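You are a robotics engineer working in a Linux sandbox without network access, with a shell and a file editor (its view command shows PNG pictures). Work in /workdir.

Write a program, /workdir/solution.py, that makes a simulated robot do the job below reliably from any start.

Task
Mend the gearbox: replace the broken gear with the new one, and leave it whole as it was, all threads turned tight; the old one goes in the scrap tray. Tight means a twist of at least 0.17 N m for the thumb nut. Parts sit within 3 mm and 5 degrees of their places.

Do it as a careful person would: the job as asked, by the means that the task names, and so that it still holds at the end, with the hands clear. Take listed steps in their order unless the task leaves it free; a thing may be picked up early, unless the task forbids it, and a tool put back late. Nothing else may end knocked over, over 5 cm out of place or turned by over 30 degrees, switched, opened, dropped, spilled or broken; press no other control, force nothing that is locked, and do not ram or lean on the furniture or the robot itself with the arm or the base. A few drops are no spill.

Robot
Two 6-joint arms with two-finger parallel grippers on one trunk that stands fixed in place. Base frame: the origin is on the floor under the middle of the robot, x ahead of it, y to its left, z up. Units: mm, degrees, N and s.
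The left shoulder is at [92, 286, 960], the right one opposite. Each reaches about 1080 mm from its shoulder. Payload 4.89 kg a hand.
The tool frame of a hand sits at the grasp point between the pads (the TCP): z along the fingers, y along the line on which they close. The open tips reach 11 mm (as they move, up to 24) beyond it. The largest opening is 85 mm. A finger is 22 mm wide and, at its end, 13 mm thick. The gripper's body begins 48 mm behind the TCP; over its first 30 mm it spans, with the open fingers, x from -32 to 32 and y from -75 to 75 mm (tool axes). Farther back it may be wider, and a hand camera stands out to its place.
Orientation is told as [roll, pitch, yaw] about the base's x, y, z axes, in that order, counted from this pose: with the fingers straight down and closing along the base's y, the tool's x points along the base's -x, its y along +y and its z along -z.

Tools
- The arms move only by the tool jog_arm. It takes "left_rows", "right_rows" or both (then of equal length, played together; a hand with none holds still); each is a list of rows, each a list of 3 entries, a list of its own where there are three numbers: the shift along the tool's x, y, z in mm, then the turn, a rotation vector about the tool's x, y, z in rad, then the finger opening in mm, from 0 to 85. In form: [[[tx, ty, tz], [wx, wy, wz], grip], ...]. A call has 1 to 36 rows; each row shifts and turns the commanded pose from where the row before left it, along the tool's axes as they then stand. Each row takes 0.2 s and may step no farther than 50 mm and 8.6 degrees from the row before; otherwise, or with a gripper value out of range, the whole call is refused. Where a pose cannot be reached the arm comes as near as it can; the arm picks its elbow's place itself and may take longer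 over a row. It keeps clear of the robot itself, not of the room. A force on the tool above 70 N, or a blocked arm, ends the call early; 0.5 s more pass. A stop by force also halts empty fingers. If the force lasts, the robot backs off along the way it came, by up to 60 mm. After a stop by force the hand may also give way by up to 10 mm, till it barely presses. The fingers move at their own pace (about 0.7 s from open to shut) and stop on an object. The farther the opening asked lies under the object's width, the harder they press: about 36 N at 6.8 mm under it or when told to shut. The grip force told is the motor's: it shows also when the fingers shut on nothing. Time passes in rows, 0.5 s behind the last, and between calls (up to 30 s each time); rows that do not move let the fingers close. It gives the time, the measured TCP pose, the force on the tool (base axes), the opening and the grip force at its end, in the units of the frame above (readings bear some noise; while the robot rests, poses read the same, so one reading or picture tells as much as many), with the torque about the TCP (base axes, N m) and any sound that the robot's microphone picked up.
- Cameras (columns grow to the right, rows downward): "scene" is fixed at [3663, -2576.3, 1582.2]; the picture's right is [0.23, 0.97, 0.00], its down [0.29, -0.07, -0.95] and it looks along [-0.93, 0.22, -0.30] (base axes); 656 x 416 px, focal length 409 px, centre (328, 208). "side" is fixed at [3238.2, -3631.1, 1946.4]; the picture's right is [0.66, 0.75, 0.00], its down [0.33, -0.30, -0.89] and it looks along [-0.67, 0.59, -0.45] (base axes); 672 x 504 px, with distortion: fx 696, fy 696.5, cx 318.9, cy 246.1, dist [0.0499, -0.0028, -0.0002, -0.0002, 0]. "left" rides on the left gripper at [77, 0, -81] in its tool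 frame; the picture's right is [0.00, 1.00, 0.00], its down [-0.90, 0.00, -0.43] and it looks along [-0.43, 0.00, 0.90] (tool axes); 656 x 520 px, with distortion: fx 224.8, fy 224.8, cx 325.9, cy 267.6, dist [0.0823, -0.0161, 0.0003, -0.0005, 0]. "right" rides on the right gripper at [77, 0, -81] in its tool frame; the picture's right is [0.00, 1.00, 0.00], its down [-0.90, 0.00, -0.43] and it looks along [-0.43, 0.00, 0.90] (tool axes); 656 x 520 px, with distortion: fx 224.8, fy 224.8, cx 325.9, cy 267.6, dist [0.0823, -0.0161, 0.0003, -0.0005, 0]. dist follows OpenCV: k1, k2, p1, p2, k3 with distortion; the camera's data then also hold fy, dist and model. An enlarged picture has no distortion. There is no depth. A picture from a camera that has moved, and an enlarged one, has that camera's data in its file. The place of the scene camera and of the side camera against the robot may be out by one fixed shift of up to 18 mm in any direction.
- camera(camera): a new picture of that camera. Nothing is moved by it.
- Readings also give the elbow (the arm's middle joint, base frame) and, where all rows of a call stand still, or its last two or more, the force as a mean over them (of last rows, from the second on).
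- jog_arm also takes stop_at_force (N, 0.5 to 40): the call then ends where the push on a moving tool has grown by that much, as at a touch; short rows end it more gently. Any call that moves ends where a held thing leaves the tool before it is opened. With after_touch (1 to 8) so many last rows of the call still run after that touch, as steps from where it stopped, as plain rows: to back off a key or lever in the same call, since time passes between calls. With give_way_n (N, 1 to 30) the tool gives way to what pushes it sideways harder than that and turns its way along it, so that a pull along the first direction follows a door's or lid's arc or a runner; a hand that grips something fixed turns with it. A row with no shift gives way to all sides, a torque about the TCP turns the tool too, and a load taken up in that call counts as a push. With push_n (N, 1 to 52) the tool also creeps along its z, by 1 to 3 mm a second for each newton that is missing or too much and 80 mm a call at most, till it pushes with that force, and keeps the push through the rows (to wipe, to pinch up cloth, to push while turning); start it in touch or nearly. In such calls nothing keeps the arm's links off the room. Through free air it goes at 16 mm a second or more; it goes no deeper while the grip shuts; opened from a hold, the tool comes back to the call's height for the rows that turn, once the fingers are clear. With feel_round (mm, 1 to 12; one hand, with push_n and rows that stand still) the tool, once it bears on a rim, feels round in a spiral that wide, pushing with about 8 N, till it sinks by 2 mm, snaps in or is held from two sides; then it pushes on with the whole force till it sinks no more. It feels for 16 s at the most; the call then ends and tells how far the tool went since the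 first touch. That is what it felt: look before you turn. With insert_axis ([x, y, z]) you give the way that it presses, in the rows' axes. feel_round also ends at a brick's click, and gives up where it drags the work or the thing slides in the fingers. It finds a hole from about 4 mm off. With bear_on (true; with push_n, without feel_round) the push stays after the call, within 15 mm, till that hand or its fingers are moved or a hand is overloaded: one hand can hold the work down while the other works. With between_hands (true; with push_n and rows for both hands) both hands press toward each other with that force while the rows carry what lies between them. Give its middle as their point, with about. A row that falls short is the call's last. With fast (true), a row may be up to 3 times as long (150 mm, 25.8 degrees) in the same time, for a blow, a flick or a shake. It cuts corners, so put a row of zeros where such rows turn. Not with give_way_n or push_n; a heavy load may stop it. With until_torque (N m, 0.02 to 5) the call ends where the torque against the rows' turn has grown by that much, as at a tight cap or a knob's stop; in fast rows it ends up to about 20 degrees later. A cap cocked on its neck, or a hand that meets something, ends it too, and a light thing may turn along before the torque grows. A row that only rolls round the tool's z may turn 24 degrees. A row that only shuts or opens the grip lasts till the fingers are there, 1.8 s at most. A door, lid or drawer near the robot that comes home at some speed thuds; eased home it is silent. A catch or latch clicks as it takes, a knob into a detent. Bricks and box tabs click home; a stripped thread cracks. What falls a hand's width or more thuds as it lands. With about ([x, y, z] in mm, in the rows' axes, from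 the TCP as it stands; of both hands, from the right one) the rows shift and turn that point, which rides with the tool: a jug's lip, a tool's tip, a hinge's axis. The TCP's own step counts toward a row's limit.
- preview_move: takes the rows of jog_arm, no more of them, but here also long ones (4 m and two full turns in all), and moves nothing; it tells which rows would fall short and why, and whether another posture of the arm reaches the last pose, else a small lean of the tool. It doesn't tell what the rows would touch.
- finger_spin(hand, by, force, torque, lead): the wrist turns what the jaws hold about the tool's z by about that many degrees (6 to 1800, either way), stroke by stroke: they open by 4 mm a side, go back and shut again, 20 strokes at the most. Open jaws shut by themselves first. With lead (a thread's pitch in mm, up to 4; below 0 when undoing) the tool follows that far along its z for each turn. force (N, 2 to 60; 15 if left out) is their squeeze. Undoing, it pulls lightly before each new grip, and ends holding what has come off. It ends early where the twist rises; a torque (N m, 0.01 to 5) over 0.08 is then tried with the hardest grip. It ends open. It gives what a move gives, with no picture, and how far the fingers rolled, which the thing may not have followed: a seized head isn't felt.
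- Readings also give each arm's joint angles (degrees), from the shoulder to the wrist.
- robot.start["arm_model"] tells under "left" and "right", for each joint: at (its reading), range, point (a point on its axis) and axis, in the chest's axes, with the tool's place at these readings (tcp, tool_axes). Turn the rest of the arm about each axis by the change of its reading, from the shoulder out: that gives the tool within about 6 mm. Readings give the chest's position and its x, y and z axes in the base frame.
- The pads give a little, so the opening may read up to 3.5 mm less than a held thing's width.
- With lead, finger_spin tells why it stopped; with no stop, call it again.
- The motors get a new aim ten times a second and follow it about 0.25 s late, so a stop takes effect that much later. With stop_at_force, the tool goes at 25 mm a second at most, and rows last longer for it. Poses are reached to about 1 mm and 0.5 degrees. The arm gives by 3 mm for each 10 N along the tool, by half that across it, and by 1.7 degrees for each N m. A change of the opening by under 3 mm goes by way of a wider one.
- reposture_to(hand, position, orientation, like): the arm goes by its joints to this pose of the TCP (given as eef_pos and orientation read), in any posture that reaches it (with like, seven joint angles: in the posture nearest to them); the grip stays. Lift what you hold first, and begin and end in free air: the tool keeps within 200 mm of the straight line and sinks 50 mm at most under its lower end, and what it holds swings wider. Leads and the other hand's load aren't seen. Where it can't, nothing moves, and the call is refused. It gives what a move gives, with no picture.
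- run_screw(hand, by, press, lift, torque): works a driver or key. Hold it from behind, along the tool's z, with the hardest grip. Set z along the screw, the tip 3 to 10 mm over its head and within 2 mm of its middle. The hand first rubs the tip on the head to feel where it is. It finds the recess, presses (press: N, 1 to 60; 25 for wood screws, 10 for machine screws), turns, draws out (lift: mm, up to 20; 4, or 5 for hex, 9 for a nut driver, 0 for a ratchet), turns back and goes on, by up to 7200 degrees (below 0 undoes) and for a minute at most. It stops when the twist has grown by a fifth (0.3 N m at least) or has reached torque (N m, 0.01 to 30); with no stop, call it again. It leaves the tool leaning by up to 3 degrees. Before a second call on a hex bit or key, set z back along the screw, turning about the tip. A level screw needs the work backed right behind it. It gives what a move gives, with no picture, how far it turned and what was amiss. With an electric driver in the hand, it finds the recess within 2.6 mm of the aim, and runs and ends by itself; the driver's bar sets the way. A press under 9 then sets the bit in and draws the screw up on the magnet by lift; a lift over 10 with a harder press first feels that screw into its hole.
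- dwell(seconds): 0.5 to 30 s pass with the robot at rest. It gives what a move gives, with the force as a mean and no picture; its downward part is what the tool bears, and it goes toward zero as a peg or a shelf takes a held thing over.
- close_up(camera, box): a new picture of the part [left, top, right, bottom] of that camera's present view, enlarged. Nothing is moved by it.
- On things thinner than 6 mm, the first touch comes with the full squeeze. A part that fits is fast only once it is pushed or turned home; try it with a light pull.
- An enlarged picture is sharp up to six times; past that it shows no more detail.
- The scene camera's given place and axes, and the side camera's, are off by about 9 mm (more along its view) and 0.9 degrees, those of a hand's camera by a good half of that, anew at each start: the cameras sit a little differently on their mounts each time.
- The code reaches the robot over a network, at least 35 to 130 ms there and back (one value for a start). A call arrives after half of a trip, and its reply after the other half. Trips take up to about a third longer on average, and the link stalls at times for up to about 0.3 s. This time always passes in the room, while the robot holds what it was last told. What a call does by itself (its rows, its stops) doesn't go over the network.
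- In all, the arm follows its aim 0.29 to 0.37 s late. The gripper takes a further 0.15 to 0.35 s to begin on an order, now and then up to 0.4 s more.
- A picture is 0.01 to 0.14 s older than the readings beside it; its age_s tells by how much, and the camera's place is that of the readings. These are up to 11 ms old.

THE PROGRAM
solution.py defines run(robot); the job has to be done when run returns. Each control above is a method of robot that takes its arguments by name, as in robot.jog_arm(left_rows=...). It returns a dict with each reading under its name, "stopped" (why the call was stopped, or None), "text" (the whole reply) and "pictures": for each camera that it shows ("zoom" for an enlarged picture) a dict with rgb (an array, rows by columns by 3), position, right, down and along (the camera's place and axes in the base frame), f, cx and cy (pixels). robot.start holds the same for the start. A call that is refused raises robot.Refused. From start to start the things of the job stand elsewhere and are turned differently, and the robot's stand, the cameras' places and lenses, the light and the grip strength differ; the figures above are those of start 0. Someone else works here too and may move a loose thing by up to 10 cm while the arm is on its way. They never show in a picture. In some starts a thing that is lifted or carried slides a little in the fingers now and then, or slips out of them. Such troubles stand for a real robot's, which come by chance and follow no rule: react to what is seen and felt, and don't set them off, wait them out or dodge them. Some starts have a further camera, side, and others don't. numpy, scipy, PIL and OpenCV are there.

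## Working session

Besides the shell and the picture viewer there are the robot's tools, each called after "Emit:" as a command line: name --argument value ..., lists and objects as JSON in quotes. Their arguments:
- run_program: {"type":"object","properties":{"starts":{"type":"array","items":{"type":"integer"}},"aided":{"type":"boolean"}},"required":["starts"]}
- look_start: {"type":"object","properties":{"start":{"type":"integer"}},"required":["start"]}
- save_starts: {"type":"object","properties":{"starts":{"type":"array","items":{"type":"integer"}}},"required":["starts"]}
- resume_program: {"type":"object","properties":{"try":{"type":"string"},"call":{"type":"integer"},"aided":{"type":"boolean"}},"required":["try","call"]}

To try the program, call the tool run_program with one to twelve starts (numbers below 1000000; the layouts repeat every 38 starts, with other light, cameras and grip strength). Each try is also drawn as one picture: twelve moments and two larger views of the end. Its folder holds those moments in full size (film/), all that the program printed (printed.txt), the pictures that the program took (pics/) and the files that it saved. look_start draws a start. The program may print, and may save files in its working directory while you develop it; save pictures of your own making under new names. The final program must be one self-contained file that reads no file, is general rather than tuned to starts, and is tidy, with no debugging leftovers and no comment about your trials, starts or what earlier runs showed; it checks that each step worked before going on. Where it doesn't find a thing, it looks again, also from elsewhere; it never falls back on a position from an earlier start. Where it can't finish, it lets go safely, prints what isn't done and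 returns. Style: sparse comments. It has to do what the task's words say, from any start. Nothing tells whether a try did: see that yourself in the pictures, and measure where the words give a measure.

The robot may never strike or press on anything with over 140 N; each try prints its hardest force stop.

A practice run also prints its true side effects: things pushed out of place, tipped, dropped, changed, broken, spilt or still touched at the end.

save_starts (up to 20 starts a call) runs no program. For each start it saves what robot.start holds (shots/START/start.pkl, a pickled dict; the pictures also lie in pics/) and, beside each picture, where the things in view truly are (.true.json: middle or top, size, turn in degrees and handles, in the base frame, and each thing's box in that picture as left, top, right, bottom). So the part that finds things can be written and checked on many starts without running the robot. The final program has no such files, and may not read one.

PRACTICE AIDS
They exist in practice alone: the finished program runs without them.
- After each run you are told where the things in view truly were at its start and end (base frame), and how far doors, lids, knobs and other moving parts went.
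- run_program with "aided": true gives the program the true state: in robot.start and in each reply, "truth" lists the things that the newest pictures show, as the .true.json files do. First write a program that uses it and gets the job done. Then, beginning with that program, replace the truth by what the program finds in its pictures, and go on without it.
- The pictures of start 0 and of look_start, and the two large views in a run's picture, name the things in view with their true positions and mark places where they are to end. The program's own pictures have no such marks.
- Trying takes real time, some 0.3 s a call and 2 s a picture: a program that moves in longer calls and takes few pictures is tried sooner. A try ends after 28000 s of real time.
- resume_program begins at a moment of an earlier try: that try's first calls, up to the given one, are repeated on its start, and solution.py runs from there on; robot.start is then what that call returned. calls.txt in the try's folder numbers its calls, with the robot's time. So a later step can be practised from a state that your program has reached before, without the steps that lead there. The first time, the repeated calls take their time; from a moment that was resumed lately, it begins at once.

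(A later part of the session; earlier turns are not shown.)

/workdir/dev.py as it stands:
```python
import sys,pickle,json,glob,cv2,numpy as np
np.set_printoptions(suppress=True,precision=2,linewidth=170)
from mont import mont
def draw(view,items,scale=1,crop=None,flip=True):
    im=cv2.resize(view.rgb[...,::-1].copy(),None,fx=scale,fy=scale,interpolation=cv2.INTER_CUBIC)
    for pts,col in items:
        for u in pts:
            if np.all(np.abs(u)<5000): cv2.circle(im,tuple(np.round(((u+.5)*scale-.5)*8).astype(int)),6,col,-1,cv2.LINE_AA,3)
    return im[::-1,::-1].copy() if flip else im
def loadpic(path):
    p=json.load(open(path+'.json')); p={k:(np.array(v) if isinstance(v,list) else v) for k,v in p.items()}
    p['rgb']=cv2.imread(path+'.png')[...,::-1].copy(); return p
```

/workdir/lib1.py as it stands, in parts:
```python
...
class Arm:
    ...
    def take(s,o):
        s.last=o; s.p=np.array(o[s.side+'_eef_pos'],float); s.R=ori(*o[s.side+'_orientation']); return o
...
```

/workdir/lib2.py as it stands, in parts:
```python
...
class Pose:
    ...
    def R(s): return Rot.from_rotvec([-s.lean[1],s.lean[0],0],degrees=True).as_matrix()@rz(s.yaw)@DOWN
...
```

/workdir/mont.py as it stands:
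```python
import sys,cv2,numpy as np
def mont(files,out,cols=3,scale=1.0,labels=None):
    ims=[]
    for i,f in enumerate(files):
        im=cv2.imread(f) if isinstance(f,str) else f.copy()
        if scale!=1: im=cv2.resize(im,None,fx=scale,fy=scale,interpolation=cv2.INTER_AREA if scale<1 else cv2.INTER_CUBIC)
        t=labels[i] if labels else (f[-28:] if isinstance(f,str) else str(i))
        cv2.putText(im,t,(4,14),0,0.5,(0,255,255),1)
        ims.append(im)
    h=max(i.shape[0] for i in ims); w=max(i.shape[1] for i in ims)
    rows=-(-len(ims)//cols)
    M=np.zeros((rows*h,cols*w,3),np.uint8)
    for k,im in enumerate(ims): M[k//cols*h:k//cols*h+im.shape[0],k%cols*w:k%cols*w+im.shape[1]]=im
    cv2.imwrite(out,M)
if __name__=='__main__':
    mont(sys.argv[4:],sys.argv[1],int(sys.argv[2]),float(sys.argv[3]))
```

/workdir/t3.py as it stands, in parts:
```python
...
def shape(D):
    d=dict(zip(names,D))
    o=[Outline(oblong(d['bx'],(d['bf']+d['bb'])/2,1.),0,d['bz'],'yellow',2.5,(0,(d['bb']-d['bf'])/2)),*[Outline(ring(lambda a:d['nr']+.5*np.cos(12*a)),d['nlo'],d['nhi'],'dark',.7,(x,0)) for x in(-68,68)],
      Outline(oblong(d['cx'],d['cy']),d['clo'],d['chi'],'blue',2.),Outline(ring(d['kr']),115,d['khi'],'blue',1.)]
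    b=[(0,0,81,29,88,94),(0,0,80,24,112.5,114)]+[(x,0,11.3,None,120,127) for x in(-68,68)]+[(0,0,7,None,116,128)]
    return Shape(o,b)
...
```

View /workdir/v/a.png

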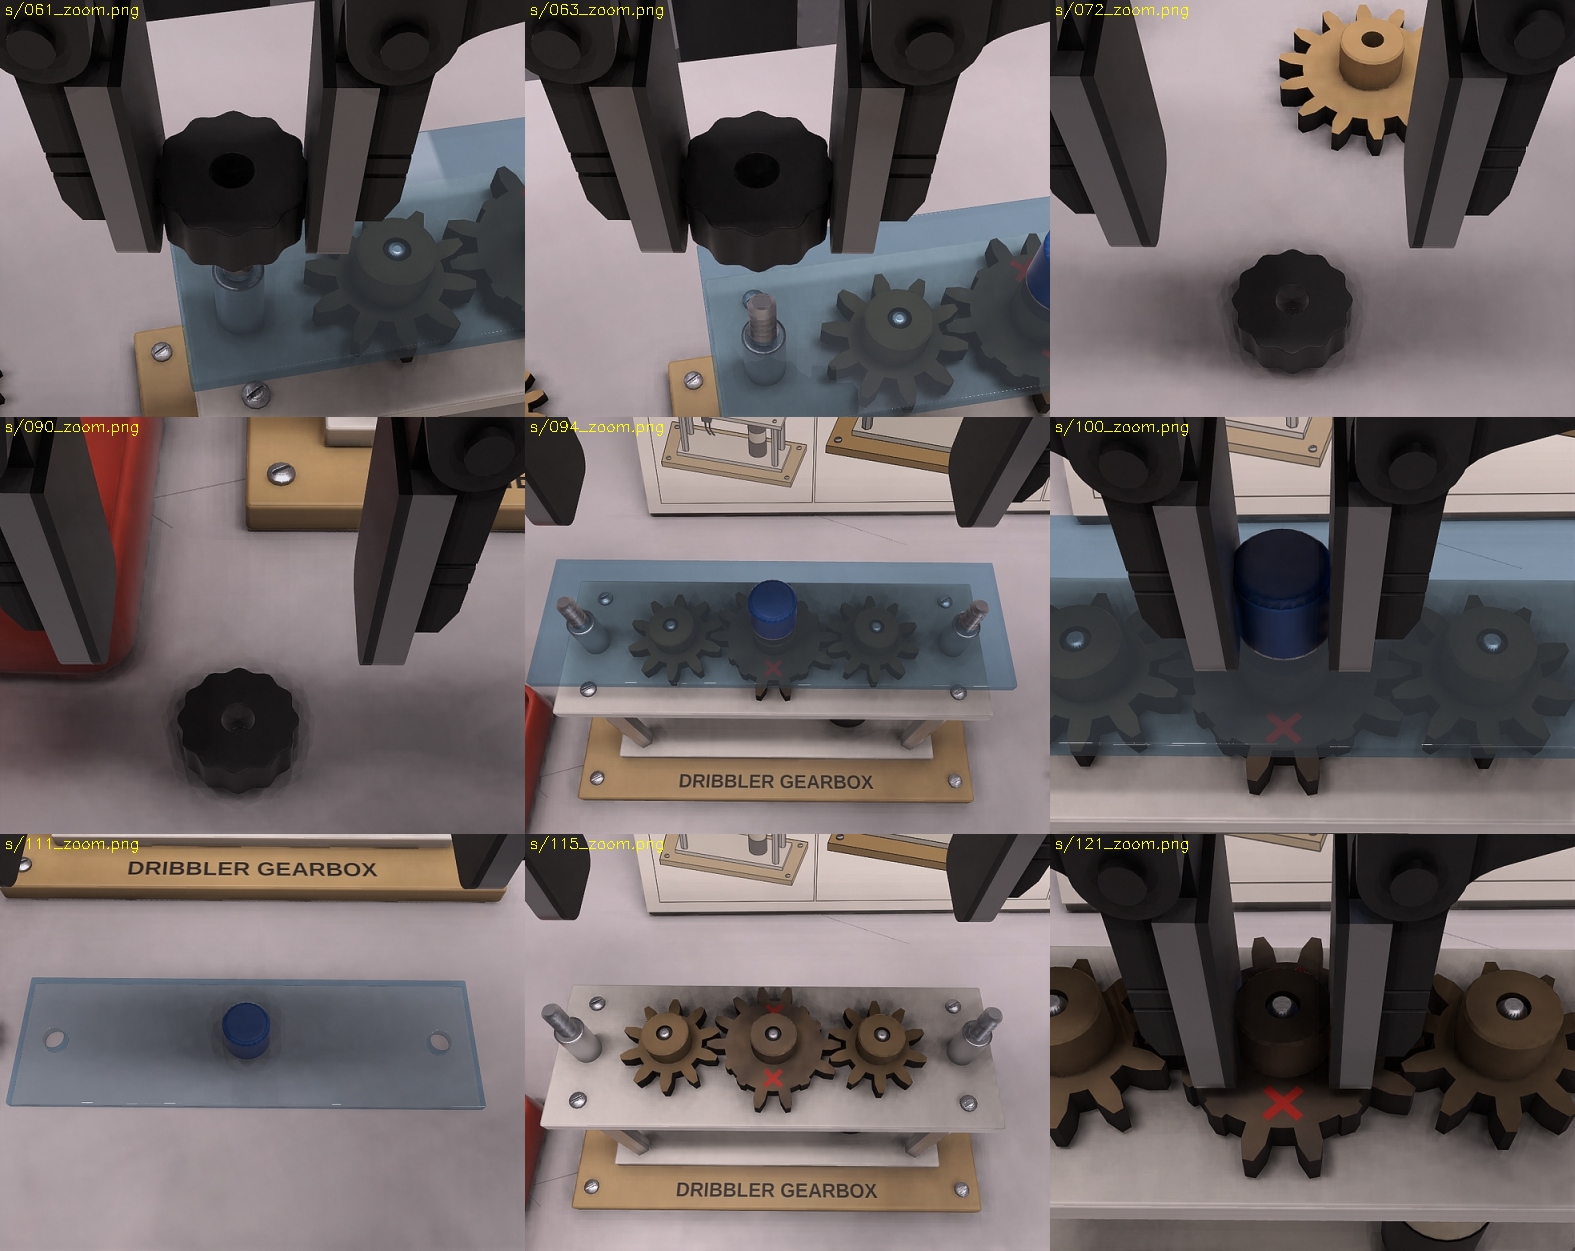

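```bash
cd /workdir && cat > src/a_vision.py <<'EOF'
"""Mends the gearbox: nuts and cover off, broken gear into the scrap tray, new gear in, cover and nuts back on."""
import copy
import math

import cv2
import numpy as np
from scipy import ndimage
from scipy.optimize import least_squares
from scipy.spatial.transform import Rotation

UP = np.array([0.0, 0.0, 1.0])


class Mishap(Exception):
    """A step went wrong and may be tried again."""


# ---- Geometry (mm and degrees)

def unit(v):
    return v / np.maximum(np.linalg.norm(v, axis=-1, keepdims=True), 1e-9)


def turn(vector):
    return Rotation.from_rotvec(np.asarray(vector, float), degrees=True).as_matrix()


def wrap(angle, period=360.0):
    return (angle + period / 2) % period - period / 2


def bearing(v):
    return math.degrees(math.atan2(v[1], v[0]))


def apart(a, b):
    return np.linalg.norm(np.asarray(a)[..., :2] - np.asarray(b)[..., :2], axis=-1)


def lifted(xy, z=0.0):
    return np.c_[xy, np.full(len(xy), z)]


def ring(radius, count=96):
    angle = np.arange(count) * 2 * np.pi / count
    return np.c_[np.cos(angle), np.sin(angle)] * (radius(angle)[:, None] if callable(radius) else radius)


def oblong(half_x, half_y, corner=0.5):
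    arc = ring(corner, 32)
    return np.vstack([arc.take(range(8 * k, 8 * k + 9), 0, mode="wrap") + np.multiply(sign, [half_x - corner, half_y - corner])
                      for k, sign in enumerate([(1, 1), (-1, 1), (-1, -1), (1, -1)])])


def spaced(curve, step):
    """Evenly spaced points of a closed curve, and its direction there."""
    closed = np.vstack([curve, curve[:1]])
    run = np.r_[0, np.cumsum(np.linalg.norm(np.diff(closed, axis=0), axis=1))]
    marks = np.arange(step / 2, run[-1], step)
    before, at, after = (np.stack([np.interp((marks + shift) % run[-1], run, c) for c in closed.T], 1)
                         for shift in (-0.1, 0, 0.1))
    return at, unit(after - before)


class Frame:
    """A rigid pose: a place and either three axes or a turn about the vertical."""

    def __init__(self, p, R=0.0):
        self.p = np.array(p, float)
        self.R = turn(UP * R) if np.isscalar(R) else R

    def __call__(self, points):
        return np.asarray(points, float) @ self.R.T + self.p

    def __matmul__(self, other):
        return Frame(self(other.p), self.R @ other.R)

    def inverse(self):
        return Frame(-self.R.T @ self.p, self.R.T)

    def nudged(self, change):
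        return self @ Frame(change[:3], turn(change[3:6]))

    def raised(self, height):
        return Frame(self.p + height * UP, self.R)

    @property
    def yaw(self):
        return bearing(self.R[:, 0])

    @property
    def tilt(self):
        return math.degrees(math.acos(np.clip(self.R[2, 2], -1, 1)))


# ---- Pictures

class Lens:
    """What is learnt about one hand camera: its mounting error and its colour cast."""

    def __init__(self):
        self.error = np.zeros(6)
        self.white = np.ones(3)


class View:
    """A picture with its geometry and its colour channels."""

    def __init__(self, picture, lens):
        self.lens = lens
        self.rgb = np.asarray(picture["rgb"])
        self.size = np.array(self.rgb.shape[1::-1])
        self.given = Frame(picture["position"], np.c_[picture["right"], picture["down"], picture["along"]])
        self.f = np.array([picture["f"], picture.get("fy", picture["f"])])
        self.centre = np.array([picture["cx"], picture["cy"]]) - 0.5
        self.dist = np.array(picture.get("dist", np.zeros(5)), float)
        self.veil = lambda points: np.zeros(len(points), bool)
        self.channels = {}

    @property
    def camera(self):
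        return self.given.nudged(self.lens.error)

    def project(self, points):
        local = self.camera.inverse()(points)
        xy = np.clip(local[..., :2] / np.maximum(local[..., 2:], 1e-3), -50, 50)
        if self.dist.any():
            k1, k2, p1, p2, k3 = self.dist
            x, y = xy[..., 0], xy[..., 1]
            r2 = np.minimum(x * x + y * y, 4.0)
            gain = 1 + r2 * (k1 + r2 * (k2 + r2 * k3))
            xy = np.stack([x * gain + 2 * p1 * x * y + p2 * (r2 + 2 * x * x),
                           y * gain + p1 * (r2 + 2 * y * y) + 2 * p2 * x * y], -1)
        return xy * self.f + self.centre

    def ray(self, pixel):
        xy = ((np.asarray(pixel, float) - self.centre) / self.f).reshape(1, 1, 2)
        return self.camera.R @ unit(np.r_[cv2.undistortPoints(xy, np.eye(3), self.dist).ravel(), 1])

    def at_height(self, pixel, z):
        ray, origin = self.ray(pixel), self.camera.p
        return origin + ray * (z - origin[2]) / min(ray[2], -1e-3)

    def inside(self, pixels, margin=0):
        return ((pixels >= margin) & (pixels <= self.size - 1 - margin)).all(-1)

    def pixel_area(self, point):
        """How many square mm, across the line of sight, one pixel covers at a point."""
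        local = self.camera.inverse()(point)
        return max(local[2], 1.0) ** 3 / np.linalg.norm(local) / self.f.prod()

    def channel(self, name):
        if not self.channels:
            smooth = cv2.GaussianBlur(self.rgb.astype(np.float32), (0, 0), 0.8)
            r, g, b = np.moveaxis(np.log(smooth / self.lens.white.astype(np.float32) + 10), -1, 0)
            light = (r + g + b) / 3
            self.channels = dict(light=light, dark=np.percentile(light, 92) - np.maximum(r, b), yellow=r - b,
                                 blue=b - r, red=r - g, brass=(r + g) / 2 - b + 0.5 * r)
        return self.channels[name]

    def sample(self, image, pixels, outside=np.nan):
        values = ndimage.map_coordinates(image, [pixels[..., 1], pixels[..., 0]], order=1, mode="nearest")
        return np.where(self.inside(pixels), values, outside)

    def balance(self):
        """Takes the brightest large surface, the bench, as white."""
        pixels = self.rgb.reshape(-1, 3).astype(float)
        level = pixels.min(1)
        low, high = np.percentile(level, [82, 97])
        white = np.median(pixels[(level >= low) & (level <= high)], 0)
        self.lens.white = white / white.mean()
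        self.channels = {}


# ---- Fitting outlines to pictures

class Outline:
    """A closed curve drawn up from low to high; the channel is higher inside it than outside."""

    def __init__(self, curve, low, high, channel, step, at=(0, 0)):
        xy, tangent = spaced(curve, step)
        self.xy, self.normal = xy + at, lifted(tangent[:, ::-1] * (1, -1))
        self.low, self.high, self.channel = low, high, channel

    def seen_from(self, eye):
        facing = ((eye[:2] - self.xy) * self.normal[:, :2]).sum(1) > 0
        near, far = (self.low, self.high) if eye[2] > self.high else (self.high, self.low)
        return np.c_[self.xy, np.where(facing, near, far)]


def hidden(points, eye, blockers):
    """Which points lie behind an upright box (x, y, half_x, half_y, low, high); without half_y, a cylinder."""
    result = np.zeros(len(points), bool)
    for x, y, half_x, half_y, low, high in blockers:
        for z in np.linspace(low, high, 2 + int((high - low) / 3)):
            part = (z - points[:, 2]) / (eye[2] - points[:, 2] + 1e-9)
            offset = np.abs(points[:, :2] + part[:, None] * (eye[:2] - points[:, :2]) - (x, y))
            within = np.hypot(*offset.T) < half_x if half_y is None else (offset < (half_x, half_y)).all(1)
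            result |= within & (part > 1e-4) & (part < 1)
    return result


class Shape:
    """The outlines of a thing, whose frame lies in the middle of its underside, and what hides them."""

    def __init__(self, outlines, blockers=()):
        self.outlines, self.blockers = outlines, blockers

    def visible(self, view, frame):
        eye = frame.inverse()(view.camera.p)
        for outline in self.outlines:
            points = outline.seen_from(eye)
            shown = view.inside(view.project(frame(points)), 3) & ~view.veil(frame(points))
            shown &= ~hidden(points, eye, self.blockers)
            yield points[shown], outline.normal[shown], view.channel(outline.channel)


class Matches:
    """Points of a shape's outline, each paired with the picture edge found across from it."""

    def __init__(self, view, shape, frame, reach):
        self.view = view
        steps = np.arange(-reach - 1.5, reach + 1.6, 0.5)
        offsets = steps[2:-2]
        found = []
        for points, normals, image in shape.visible(view, frame):
            pixels = view.project(frame(points))
            along = unit(view.project(frame(points + 0.1 * np.cross(UP, normals))) - pixels)
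            across = along[:, ::-1] * (1, -1)
            across *= np.sign(((view.project(frame(points + 0.1 * normals)) - pixels) * across).sum(1))[:, None]
            line = pixels[:, None] + steps[:, None] * across[:, None]
            profile = sum(view.sample(image, line + k * along[:, None]) for k in (-0.8, 0, 0.8)) / 3
            fall = np.nan_to_num(profile[:, :-4] - profile[:, 4:])
            peak = (fall[:, 1:-1] >= fall[:, :-2]) & (fall[:, 1:-1] >= fall[:, 2:])
            best = 1 + np.argmax(peak * fall[:, 1:-1] * (1 - 0.5 * (offsets[1:-1] / reach) ** 2), 1)
            rows = np.arange(len(best))
            before, top, after = (fall[rows, best + k] for k in (-1, 0, 1))
            shift = offsets[best] + np.clip(0.25 * (before - after) / np.minimum(before - 2 * top + after, -1e-6), -1, 1)
            weight = np.clip(top / 0.15, 0, 1) * (top > 0.04) * peak[rows, best - 1]
            found.append((points, pixels + shift[:, None] * across, across, weight))
        self.points, self.pixels, self.across, self.weight = (np.concatenate(a) for a in zip(*found))

    def misses(self, frame):
        return ((self.view.project(frame(self.points)) - self.pixels) * self.across).sum(1)

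    def residuals(self, frame):
        return self.weight * self.misses(frame)

    def share(self, frame):
        """The part of the visible outline that lies on an edge."""
        if len(self.weight) < 25:
            return 0.0
        tolerance = max(1.2, 0.25 / math.sqrt(self.view.pixel_area(frame.p)))
        return float(((np.abs(self.misses(frame)) < tolerance) & (self.weight > 0.3)).mean())


def solve(residuals, start, spread, scale):
    """Robust least squares; spread tells how far each unknown may be from zero."""
    def terms(x):
        r = residuals(x) / scale
        return np.r_[np.sign(r) * np.sqrt(np.log1p(r * r)), x / spread]

    return least_squares(terms, start, x_scale=np.minimum(spread, 1.0), max_nfev=12).x


def scan(view, shape, frame, spread):
    """Tries ever closer clouds of poses for the one with the most contrast across the outline."""
    random = np.random.default_rng(0)
    best, width = np.zeros((1, 6)), 1.5 * spread
    for probe, count in ((2.0, 1500), (1.4, 600), (0.9, 500), (0.6, 400)):
        tries = np.vstack([best, best[random.integers(len(best), size=count)] + random.uniform(-1, 1, (count, 6)) * width])
        turns, score = turn(tries[:, 3:]), np.zeros(len(tries))
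        for points, normals, image in shape.visible(view, frame.nudged(best[0])):
            inner, outer = (view.sample(image, view.project(frame(
                (points[::2] + side * normals[::2]) @ turns.transpose(0, 2, 1) + tries[:, None, :3]))) for side in (-probe, probe))
            score += np.clip(np.nan_to_num(inner - outer), -0.3, 0.3).sum(1)
        best, width = tries[np.argsort(-score)[:6]], width * 0.35
    return best[0]


def fit(view, shape, frame, spread):
    """Moves a frame, in its own axes, till the shape lies on the picture's edges; gives it and the share that matches."""
    spread = np.array(spread, float)
    free, change = spread > 0, scan(view, shape, frame, spread)

    def moved(x):
        change[free] = x
        return frame.nudged(change)

    x = change[free]
    for reach in (7, 4, 2.5):
        matches = Matches(view, shape, moved(x), reach)
        x = solve(lambda y: matches.residuals(moved(y)), x, spread[free], reach / 4)
    show(view, shape, moved(x), matches)  # dev
    return moved(x), matches.share(moved(x))
EOF
cat > src/b_shapes.py <<'EOF'


# ---- The gearbox and its parts

STUD, PINION = 68.0, 36.5
GEAR_SEAT, COVER_SEAT, NUT_SEAT = 94.6, 111.0, 115.0
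PIN_TOP, STUD_TOP, BOX_TOP = 110.0, 126.0, 129.0
THREAD, PITCH, TIGHT = 6.3, 1.0, 0.28
TOOTH, PINION_TOOTH = 360 / 14, 360 / 10
KNOB = np.array([0, 0, COVER_SEAT + 11.5])
BOX_CORNERS = np.vstack([lifted(oblong(105, 50)), lifted(oblong(84, 30), BOX_TOP)])
BOX_SOLIDS = [(0, -2.5, 100, 45, 0, 8), (0, 0, 81, 29, 8, 94), (0, 0, 81, 24, 94, NUT_SEAT), (0, 0, 81, 13, NUT_SEAT, BOX_TOP)]


def gear_shape(teeth, root, tip):
    flank = [(root - 0.12, 2.0), (tip - 3.0, 2.0), (tip, 0.8)]
    tooth = np.array([(x, -y) for x, y in flank] + flank[::-1])
    rim = np.vstack([tooth @ turn(UP * 360 * k / teeth)[:2, :2].T for k in range(teeth)])
    return Shape([Outline(rim, 6, 6, "brass", 0.8), Outline(ring(2.75), 15, 15, "dark", 0.6)], [(0, 0, 8.3, None, 6.5, 14.9)])


def nut_outline(x=0.0, z=0.0):
    return Outline(ring(lambda a: 11.88 + 0.5 * np.cos(12 * a)), z + 3.8, z + 13, "dark", 0.7, (x, 0))


def cover_outlines(z=0.0):
    return [Outline(oblong(79.9, 23.9), z + 1, z + 3.9, "blue", 2.0), Outline(ring(7.5), z + 4, z + 17.7, "blue", 1.0)]


GEAR = gear_shape(14, 17.25, 23.55)
SMALL_GEAR = gear_shape(10, 11.25, 17.55)
NUT = Shape([nut_outline()])
COVER = Shape(cover_outlines(), [(0, 0, 7, None, 5, 17)])
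TRAY = Shape([Outline(oblong(60, 50, 12), 28, 28, "red", 2.0)])
GEARBOX = Shape([Outline(oblong(99.75, 44.8, 1.0), 0, 8.2, "yellow", 2.5, (0, -2.5)), *cover_outlines(COVER_SEAT),
                 *(nut_outline(x, NUT_SEAT) for x in (-STUD, STUD))],
                [(0, 0, 81, 29, 88, 94), (0, 0, 80, 24, 112.5, 114), (0, 0, 7, None, 116, 128),
                 *((x, 0, 11.3, None, 120, 127) for x in (-STUD, STUD))])


def blobs(view, colour):
    """The middles and sizes, in pixels, of the patches of a colour."""
    blue, red, yellow, dark = map(view.channel, ("blue", "red", "yellow", "dark"))
    mask = dict(blue=(blue > 0.62) & (blue + red > 0.25),
                brass=(yellow > 0.38) & (red < 0.55 * yellow) & (dark < 1.5),
                black=(dark > 0.95) & (np.abs(yellow) < 0.35),
                red=(red > 0.55) & (yellow < 1.35 * red))[colour]
    count, _, stats, centres = cv2.connectedComponentsWithStats(mask.astype(np.uint8))
    return [(centres[k], stats[k, cv2.CC_STAT_AREA]) for k in range(1, count) if stats[k, cv2.CC_STAT_AREA] >= 6]


def box_likeness(view, knob):
    """How well two dark nuts and a blue plate surround a knob, and the turn at which they do."""
    yaws = np.arange(0, 180, 2.0)
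    way = lifted(ring(1.0, 180)[:90])[:, None]

    def mean(channel, places, z):
        x, y = np.array(places, float).T[:, None, :, None]
        values = view.sample(view.channel(channel), view.project(knob + x * way + y * np.cross(UP, way) + z * UP))
        return np.nan_to_num(values.mean(1))

    dark = np.minimum(*(mean("dark", ring(7.5, 8) + (x, 0), 2) for x in (-STUD, STUD)))
    blue = mean("blue", [(x, y) for x in (-50, -22, 22, 50) for y in (-19, 19)], -7)
    score = np.clip(dark - 0.4, 0, 1.2) * np.clip(8 * blue, 0, 1)
    best = int(np.argmax(ndimage.uniform_filter1d(score, 5, mode="wrap")))
    return score[best], yaws[best]


def find_gearbox(views):
    """Triangulates the blue knob that has a thumb nut on either side."""
    sights = [(view, view.ray(pixel), area) for view in views for pixel, area in blobs(view, "blue")]
    best, found = 0.35, None
    for k, (one, a, area_a) in enumerate(sights):
        for two, b, area_b in sights[:k]:
            if one is two or a @ b > math.cos(math.radians(20)):
                continue
            s, t = np.linalg.lstsq(np.c_[a, -b], two.camera.p - one.camera.p, rcond=None)[0]
            p, q = one.camera.p + s * a, two.camera.p + t * b
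            areas = area_a * one.pixel_area(p), area_b * two.pixel_area(q)
            if min(s, t) < 80 or np.linalg.norm(p - q) > 25 or min(areas) < 60 or max(areas) > 700:
                continue
            (score_a, yaw_a), (score_b, yaw_b) = box_likeness(one, p), box_likeness(two, q)
            if min(score_a, score_b) > best and abs(wrap(yaw_a - yaw_b, 180)) < 12:
                best = min(score_a, score_b)
                found = Frame((p + q) / 2 - KNOB, yaw_a + wrap(yaw_b - yaw_a, 180) / 2)
    return found


def calibrate(views, box):
    """Finds the gearbox's pose and the cameras' mounting errors together; gives the pose and the views that agree."""
    fits = {0: [], 180: []}
    for view in views:
        knob = box(KNOB)
        spots = [view.at_height(pixel, knob[2]) for pixel, area in blobs(view, "blue") if area * view.pixel_area(knob) > 60]
        spot = min(spots, key=lambda p: apart(p, knob), default=knob)
        for half_turn, found in fits.items():
            found.append((view, *fit(view, GEARBOX, Frame(spot - KNOB, box.yaw + half_turn), [2, 2, 6, 0.7, 0.7, 2.5])))
    half_turn = max(fits, key=lambda k: sum(share for _, _, share in fits[k]))
    box = Frame(box.p, box.yaw + half_turn)
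    matches = [Matches(view, GEARBOX, frame, 2.5) for view, frame, share in fits[half_turn] if share > 0.55]
    if not matches:
        return box, []
    lenses = list({id(view.lens): view.lens for view in views}.values())

    def placed(x):
        for k, lens in enumerate(lenses):
            lens.error = x[4 + 6 * k:10 + 6 * k].copy()
        return box.nudged(np.r_[x[:3], 0, 0, x[3]])

    def residuals(x):
        frame = placed(x)
        return np.concatenate([m.residuals(frame) for m in matches])

    spread = np.r_[30, 30, 30, 10, np.tile([4, 4, 4, 0.5, 0.5, 0.5], len(lenses))]
    x = np.r_[np.zeros(4), np.concatenate([lens.error for lens in lenses])]
    for scale in (30, 4, 1):
        x = solve(residuals, x, spread, scale)
    frame = placed(x)
    return frame, [m.view for m in matches if m.share(frame) > 0.5]
EOF
cat > t2.py <<'EOF'
from dev import *
import time
show=lambda *a:None
exec(open('src/a_vision.py').read());exec(open('src/b_shapes.py').read())
for s in (0,1,2,3,4,5,6,7,8,9,10,15):
    D=pickle.load(open(f'runs/009_start{s}/data.pkl','rb'))
    ln={'left':Lens(),'right':Lens()}
    sv=[View(o['pictures'][side],ln[side]) for side,o in D['survey']]
    for v in sv[:2]: v.balance()
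    t=time.time()
    b=find_gearbox(sv[:2])
    tr=np.array([*D['c'][:2],740])
    if b is None: print(s,'none');continue
    print(s,'coarse',b.p-tr,round(wrap(b.yaw-D['yaw'],180),1),[round(box_likeness(v,b(KNOB))[0],2) for v in sv[:2]],end=' ')
    vs=[View(z['pictures']['zoom'],ln[sd]) for sd,r,z in D['cal']]
    f,good=calibrate(vs,b)
    print(f.p-tr,round(wrap(f.yaw-D['yaw']),2),[round(Matches(v,GEARBOX,f,2.5).share(f),2) for v in vs],len(good),round(time.time()-t,1))
EOF
python t2.py
```

```text
0 coarse [-4.35 -1.14  7.54] 1.0 [np.float32(0.68), np.float32(0.4)] [ 0.51 -1.18  0.41] -0.07 [0.84, 0.71, 0.9, 0.94, 0.94, 0.86, 0.91, 0.92] 8 10.1
1 coarse [ 7.56 -5.35 -8.01] -1.0 [np.float32(0.55), np.float32(0.87)] [-0.86  0.02  0.09] -0.26 [0.78, 0.94, 0.94, 0.64, 0.9, 0.89, 0.95, 0.39] 7 11.6
2 coarse [ 5.23 -5.49 -5.1 ] 0.0 [np.float32(0.81), np.float32(0.9)] [ 0.48 -0.38 -0.26] -0.1 [0.88, 0.81, 0.98, 0.88, 0.93, 0.95, 0.96, 0.79] 8 9.6
3 none
4 coarse [-5.76 -1.57  0.08] 0.0 [np.float32(0.82), np.float32(0.86)] [-0.26 -0.74 -0.7 ] -0.14 [0.8, 0.51, 0.95, 0.73, 0.93, 0.96, 0.97, 0.79] 8 9.8
5 coarse [  9.38  -0.29 -10.42] -2.0 [np.float32(0.68), np.float32(0.82)] [-0.96 -0.61 -0.3 ] -0.08 [0.85, 0.65, 0.87, 0.9, 0.92, 0.78, 0.95, 0.48] 7 9.5
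6 coarse [-0.43 -0.92  5.22] -1.0 [np.float32(0.51), np.float32(0.86)] [-0.56 -0.38 -0.44] -0.11 [0.72, 0.94, 0.82, 0.95, 0.9, 0.82, 0.97, 0.86] 8 10.0
7 coarse [-4.97  2.49  8.16] 0.0 [np.float32(0.82), np.float32(0.87)] [-0.16 -0.93 -0.76] 0.09 [0.82, 0.8, 0.92, 0.91, 0.88, 0.87, 0.96, 0.89] 8 11.5
8 coarse [ 2.25 -2.56  3.06] 0.0 [np.float32(0.75), np.float32(0.83)] [-0.9   0.23 -0.27] 0.21 [0.79, 0.73, 0.8, 0.62, 0.91, 0.7, 0.95, 0.92] 8 12.0
9 coarse [-1.85  2.05 -1.33] 0.0 [np.float32(0.86), np.float32(0.62)] [ 0.3   0.63 -0.22] -0.06 [0.77, 0.86, 0.98, 0.7, 0.95, 0.97, 0.97, 0.94] 8 11.1
10 coarse [ 0.57 -1.37 -3.38] 2.0 [np.float32(0.65), np.float32(0.74)] [-0.01  0.38 -0.47] 0.13 [0.9, 0.94, 0.97, 0.83, 0.89, 0.89, 0.97, 0.77] 8 10.4
15 coarse [ 3.1  -2.87  0.94] 0.0 [np.float32(0.82), np.float32(0.92)] [ 0.78 -0.4  -0.21] -0.12 [0.81, 0.77, 0.98, 0.89, 0.92, 0.69, 0.86, 0.79] 8 11.5
```

```bash
cd /workdir && cat > t7.py <<'EOF'
from dev import *
show=lambda *a:None
exec(open('src/a_vision.py').read());exec(open('src/b_shapes.py').read())
for s in (0,1,3,6,9):
    D=pickle.load(open(f'runs/009_start{s}/data.pkl','rb'))
    ln={'left':Lens(),'right':Lens()}
    sv=[View(o['pictures'][side],ln[side]) for side,o in D['survey']]
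    for v in sv[:2]: v.balance()
    k=np.array([*D['c'][:2],740])+KNOB
    for v in sv[:2]:
        px,a=min(blobs(v,'blue'),key=lambda b:np.linalg.norm(b[0]-v.project(k)))
        p=v.at_height(px,k[2]); x,y=np.round(px).astype(int)
        print(s,px-v.project(k),a,round(a*v.pixel_area(k)),box_likeness(v,p),v.rgb[y,x],v.channel('blue')[y,x],v.channel('red')[y,x],v.lens.white,[v.sample(v.channel('dark'),v.project((p+Frame([0,0,0],D['yaw'])([x,0,2]))[None])) for x in(-68,68)])
EOF
python t7.py
```

```text
0 [-1.33  4.09] 38 159 (np.float32(0.51178634), np.float64(178.0)) [ 50  77 134] 0.83662987 -0.38220358 [0.99 0.98 1.03] [array([0.68], dtype=float32), array([1.11], dtype=float32)]
0 [ 2.77 -1.33] 56 189 (np.float32(0.8353709), np.float64(2.0)) [28 45 80] 0.870626 -0.4112687 [1.04 0.97 1.  ] [array([1.22], dtype=float32), array([1.24], dtype=float32)]
1 [ 0.76 -1.39] 52 183 (np.float32(0.8229078), np.float64(90.0)) [ 48  72 126] 0.8457656 -0.3939867 [1.01 0.96 1.03] [array([1.11], dtype=float32), array([1.3], dtype=float32)]
1 [-4.84  0.5 ] 50 191 (np.float32(0.87189066), np.float64(88.0)) [ 63  90 147] 0.8649421 -0.41797352 [1.03 0.96 1.01] [array([1.24], dtype=float32), array([1.08], dtype=float32)]
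3 [ 0.33 -3.73] 50 178 (np.float32(0.8541485), np.float64(92.0)) [ 66  91 141] 0.8410106 -0.39761257 [1.07 0.97 0.96] [array([1.17], dtype=float32), array([1.24], dtype=float32)]
3 [ 1.52 -1.12] 34 130 (np.float32(0.1988605), np.float64(86.0)) [ 52  71 114] 0.85241175 -0.39843464 [1.11 0.96 0.93] [array([1.27], dtype=float32), array([1.14], dtype=float32)]
6 [-2.26  1.02] 56 181 (np.float32(0.810063), np.float64(90.0)) [ 46  72 132] 0.8742714 -0.41350985 [0.99 0.95 1.05] [array([1.21], dtype=float32), array([1.24], dtype=float32)]
6 [-0.11  2.58] 48 196 (np.float32(0.76906896), np.float64(90.0)) [ 62  97 176] 0.9105549 -0.45869207 [0.99 0.94 1.07] [array([1.18], dtype=float32), array([1.13], dtype=float32)]
9 [0.97 0.95] 50 200 (np.float32(0.85145843), np.float64(90.0)) [ 61  92 155] 0.86525154 -0.41538382 [0.95 0.98 1.07] [array([1.11], dtype=float32), array([1.14], dtype=float32)]
9 [ 1.16 -3.24] 71 241 (np.float32(0.92123735), np.float64(90.0)) [ 33  59 112] 0.9455025 -0.45979905 [0.99 0.97 1.04] [array([1.28], dtype=float32), array([1.23], dtype=float32)]
```

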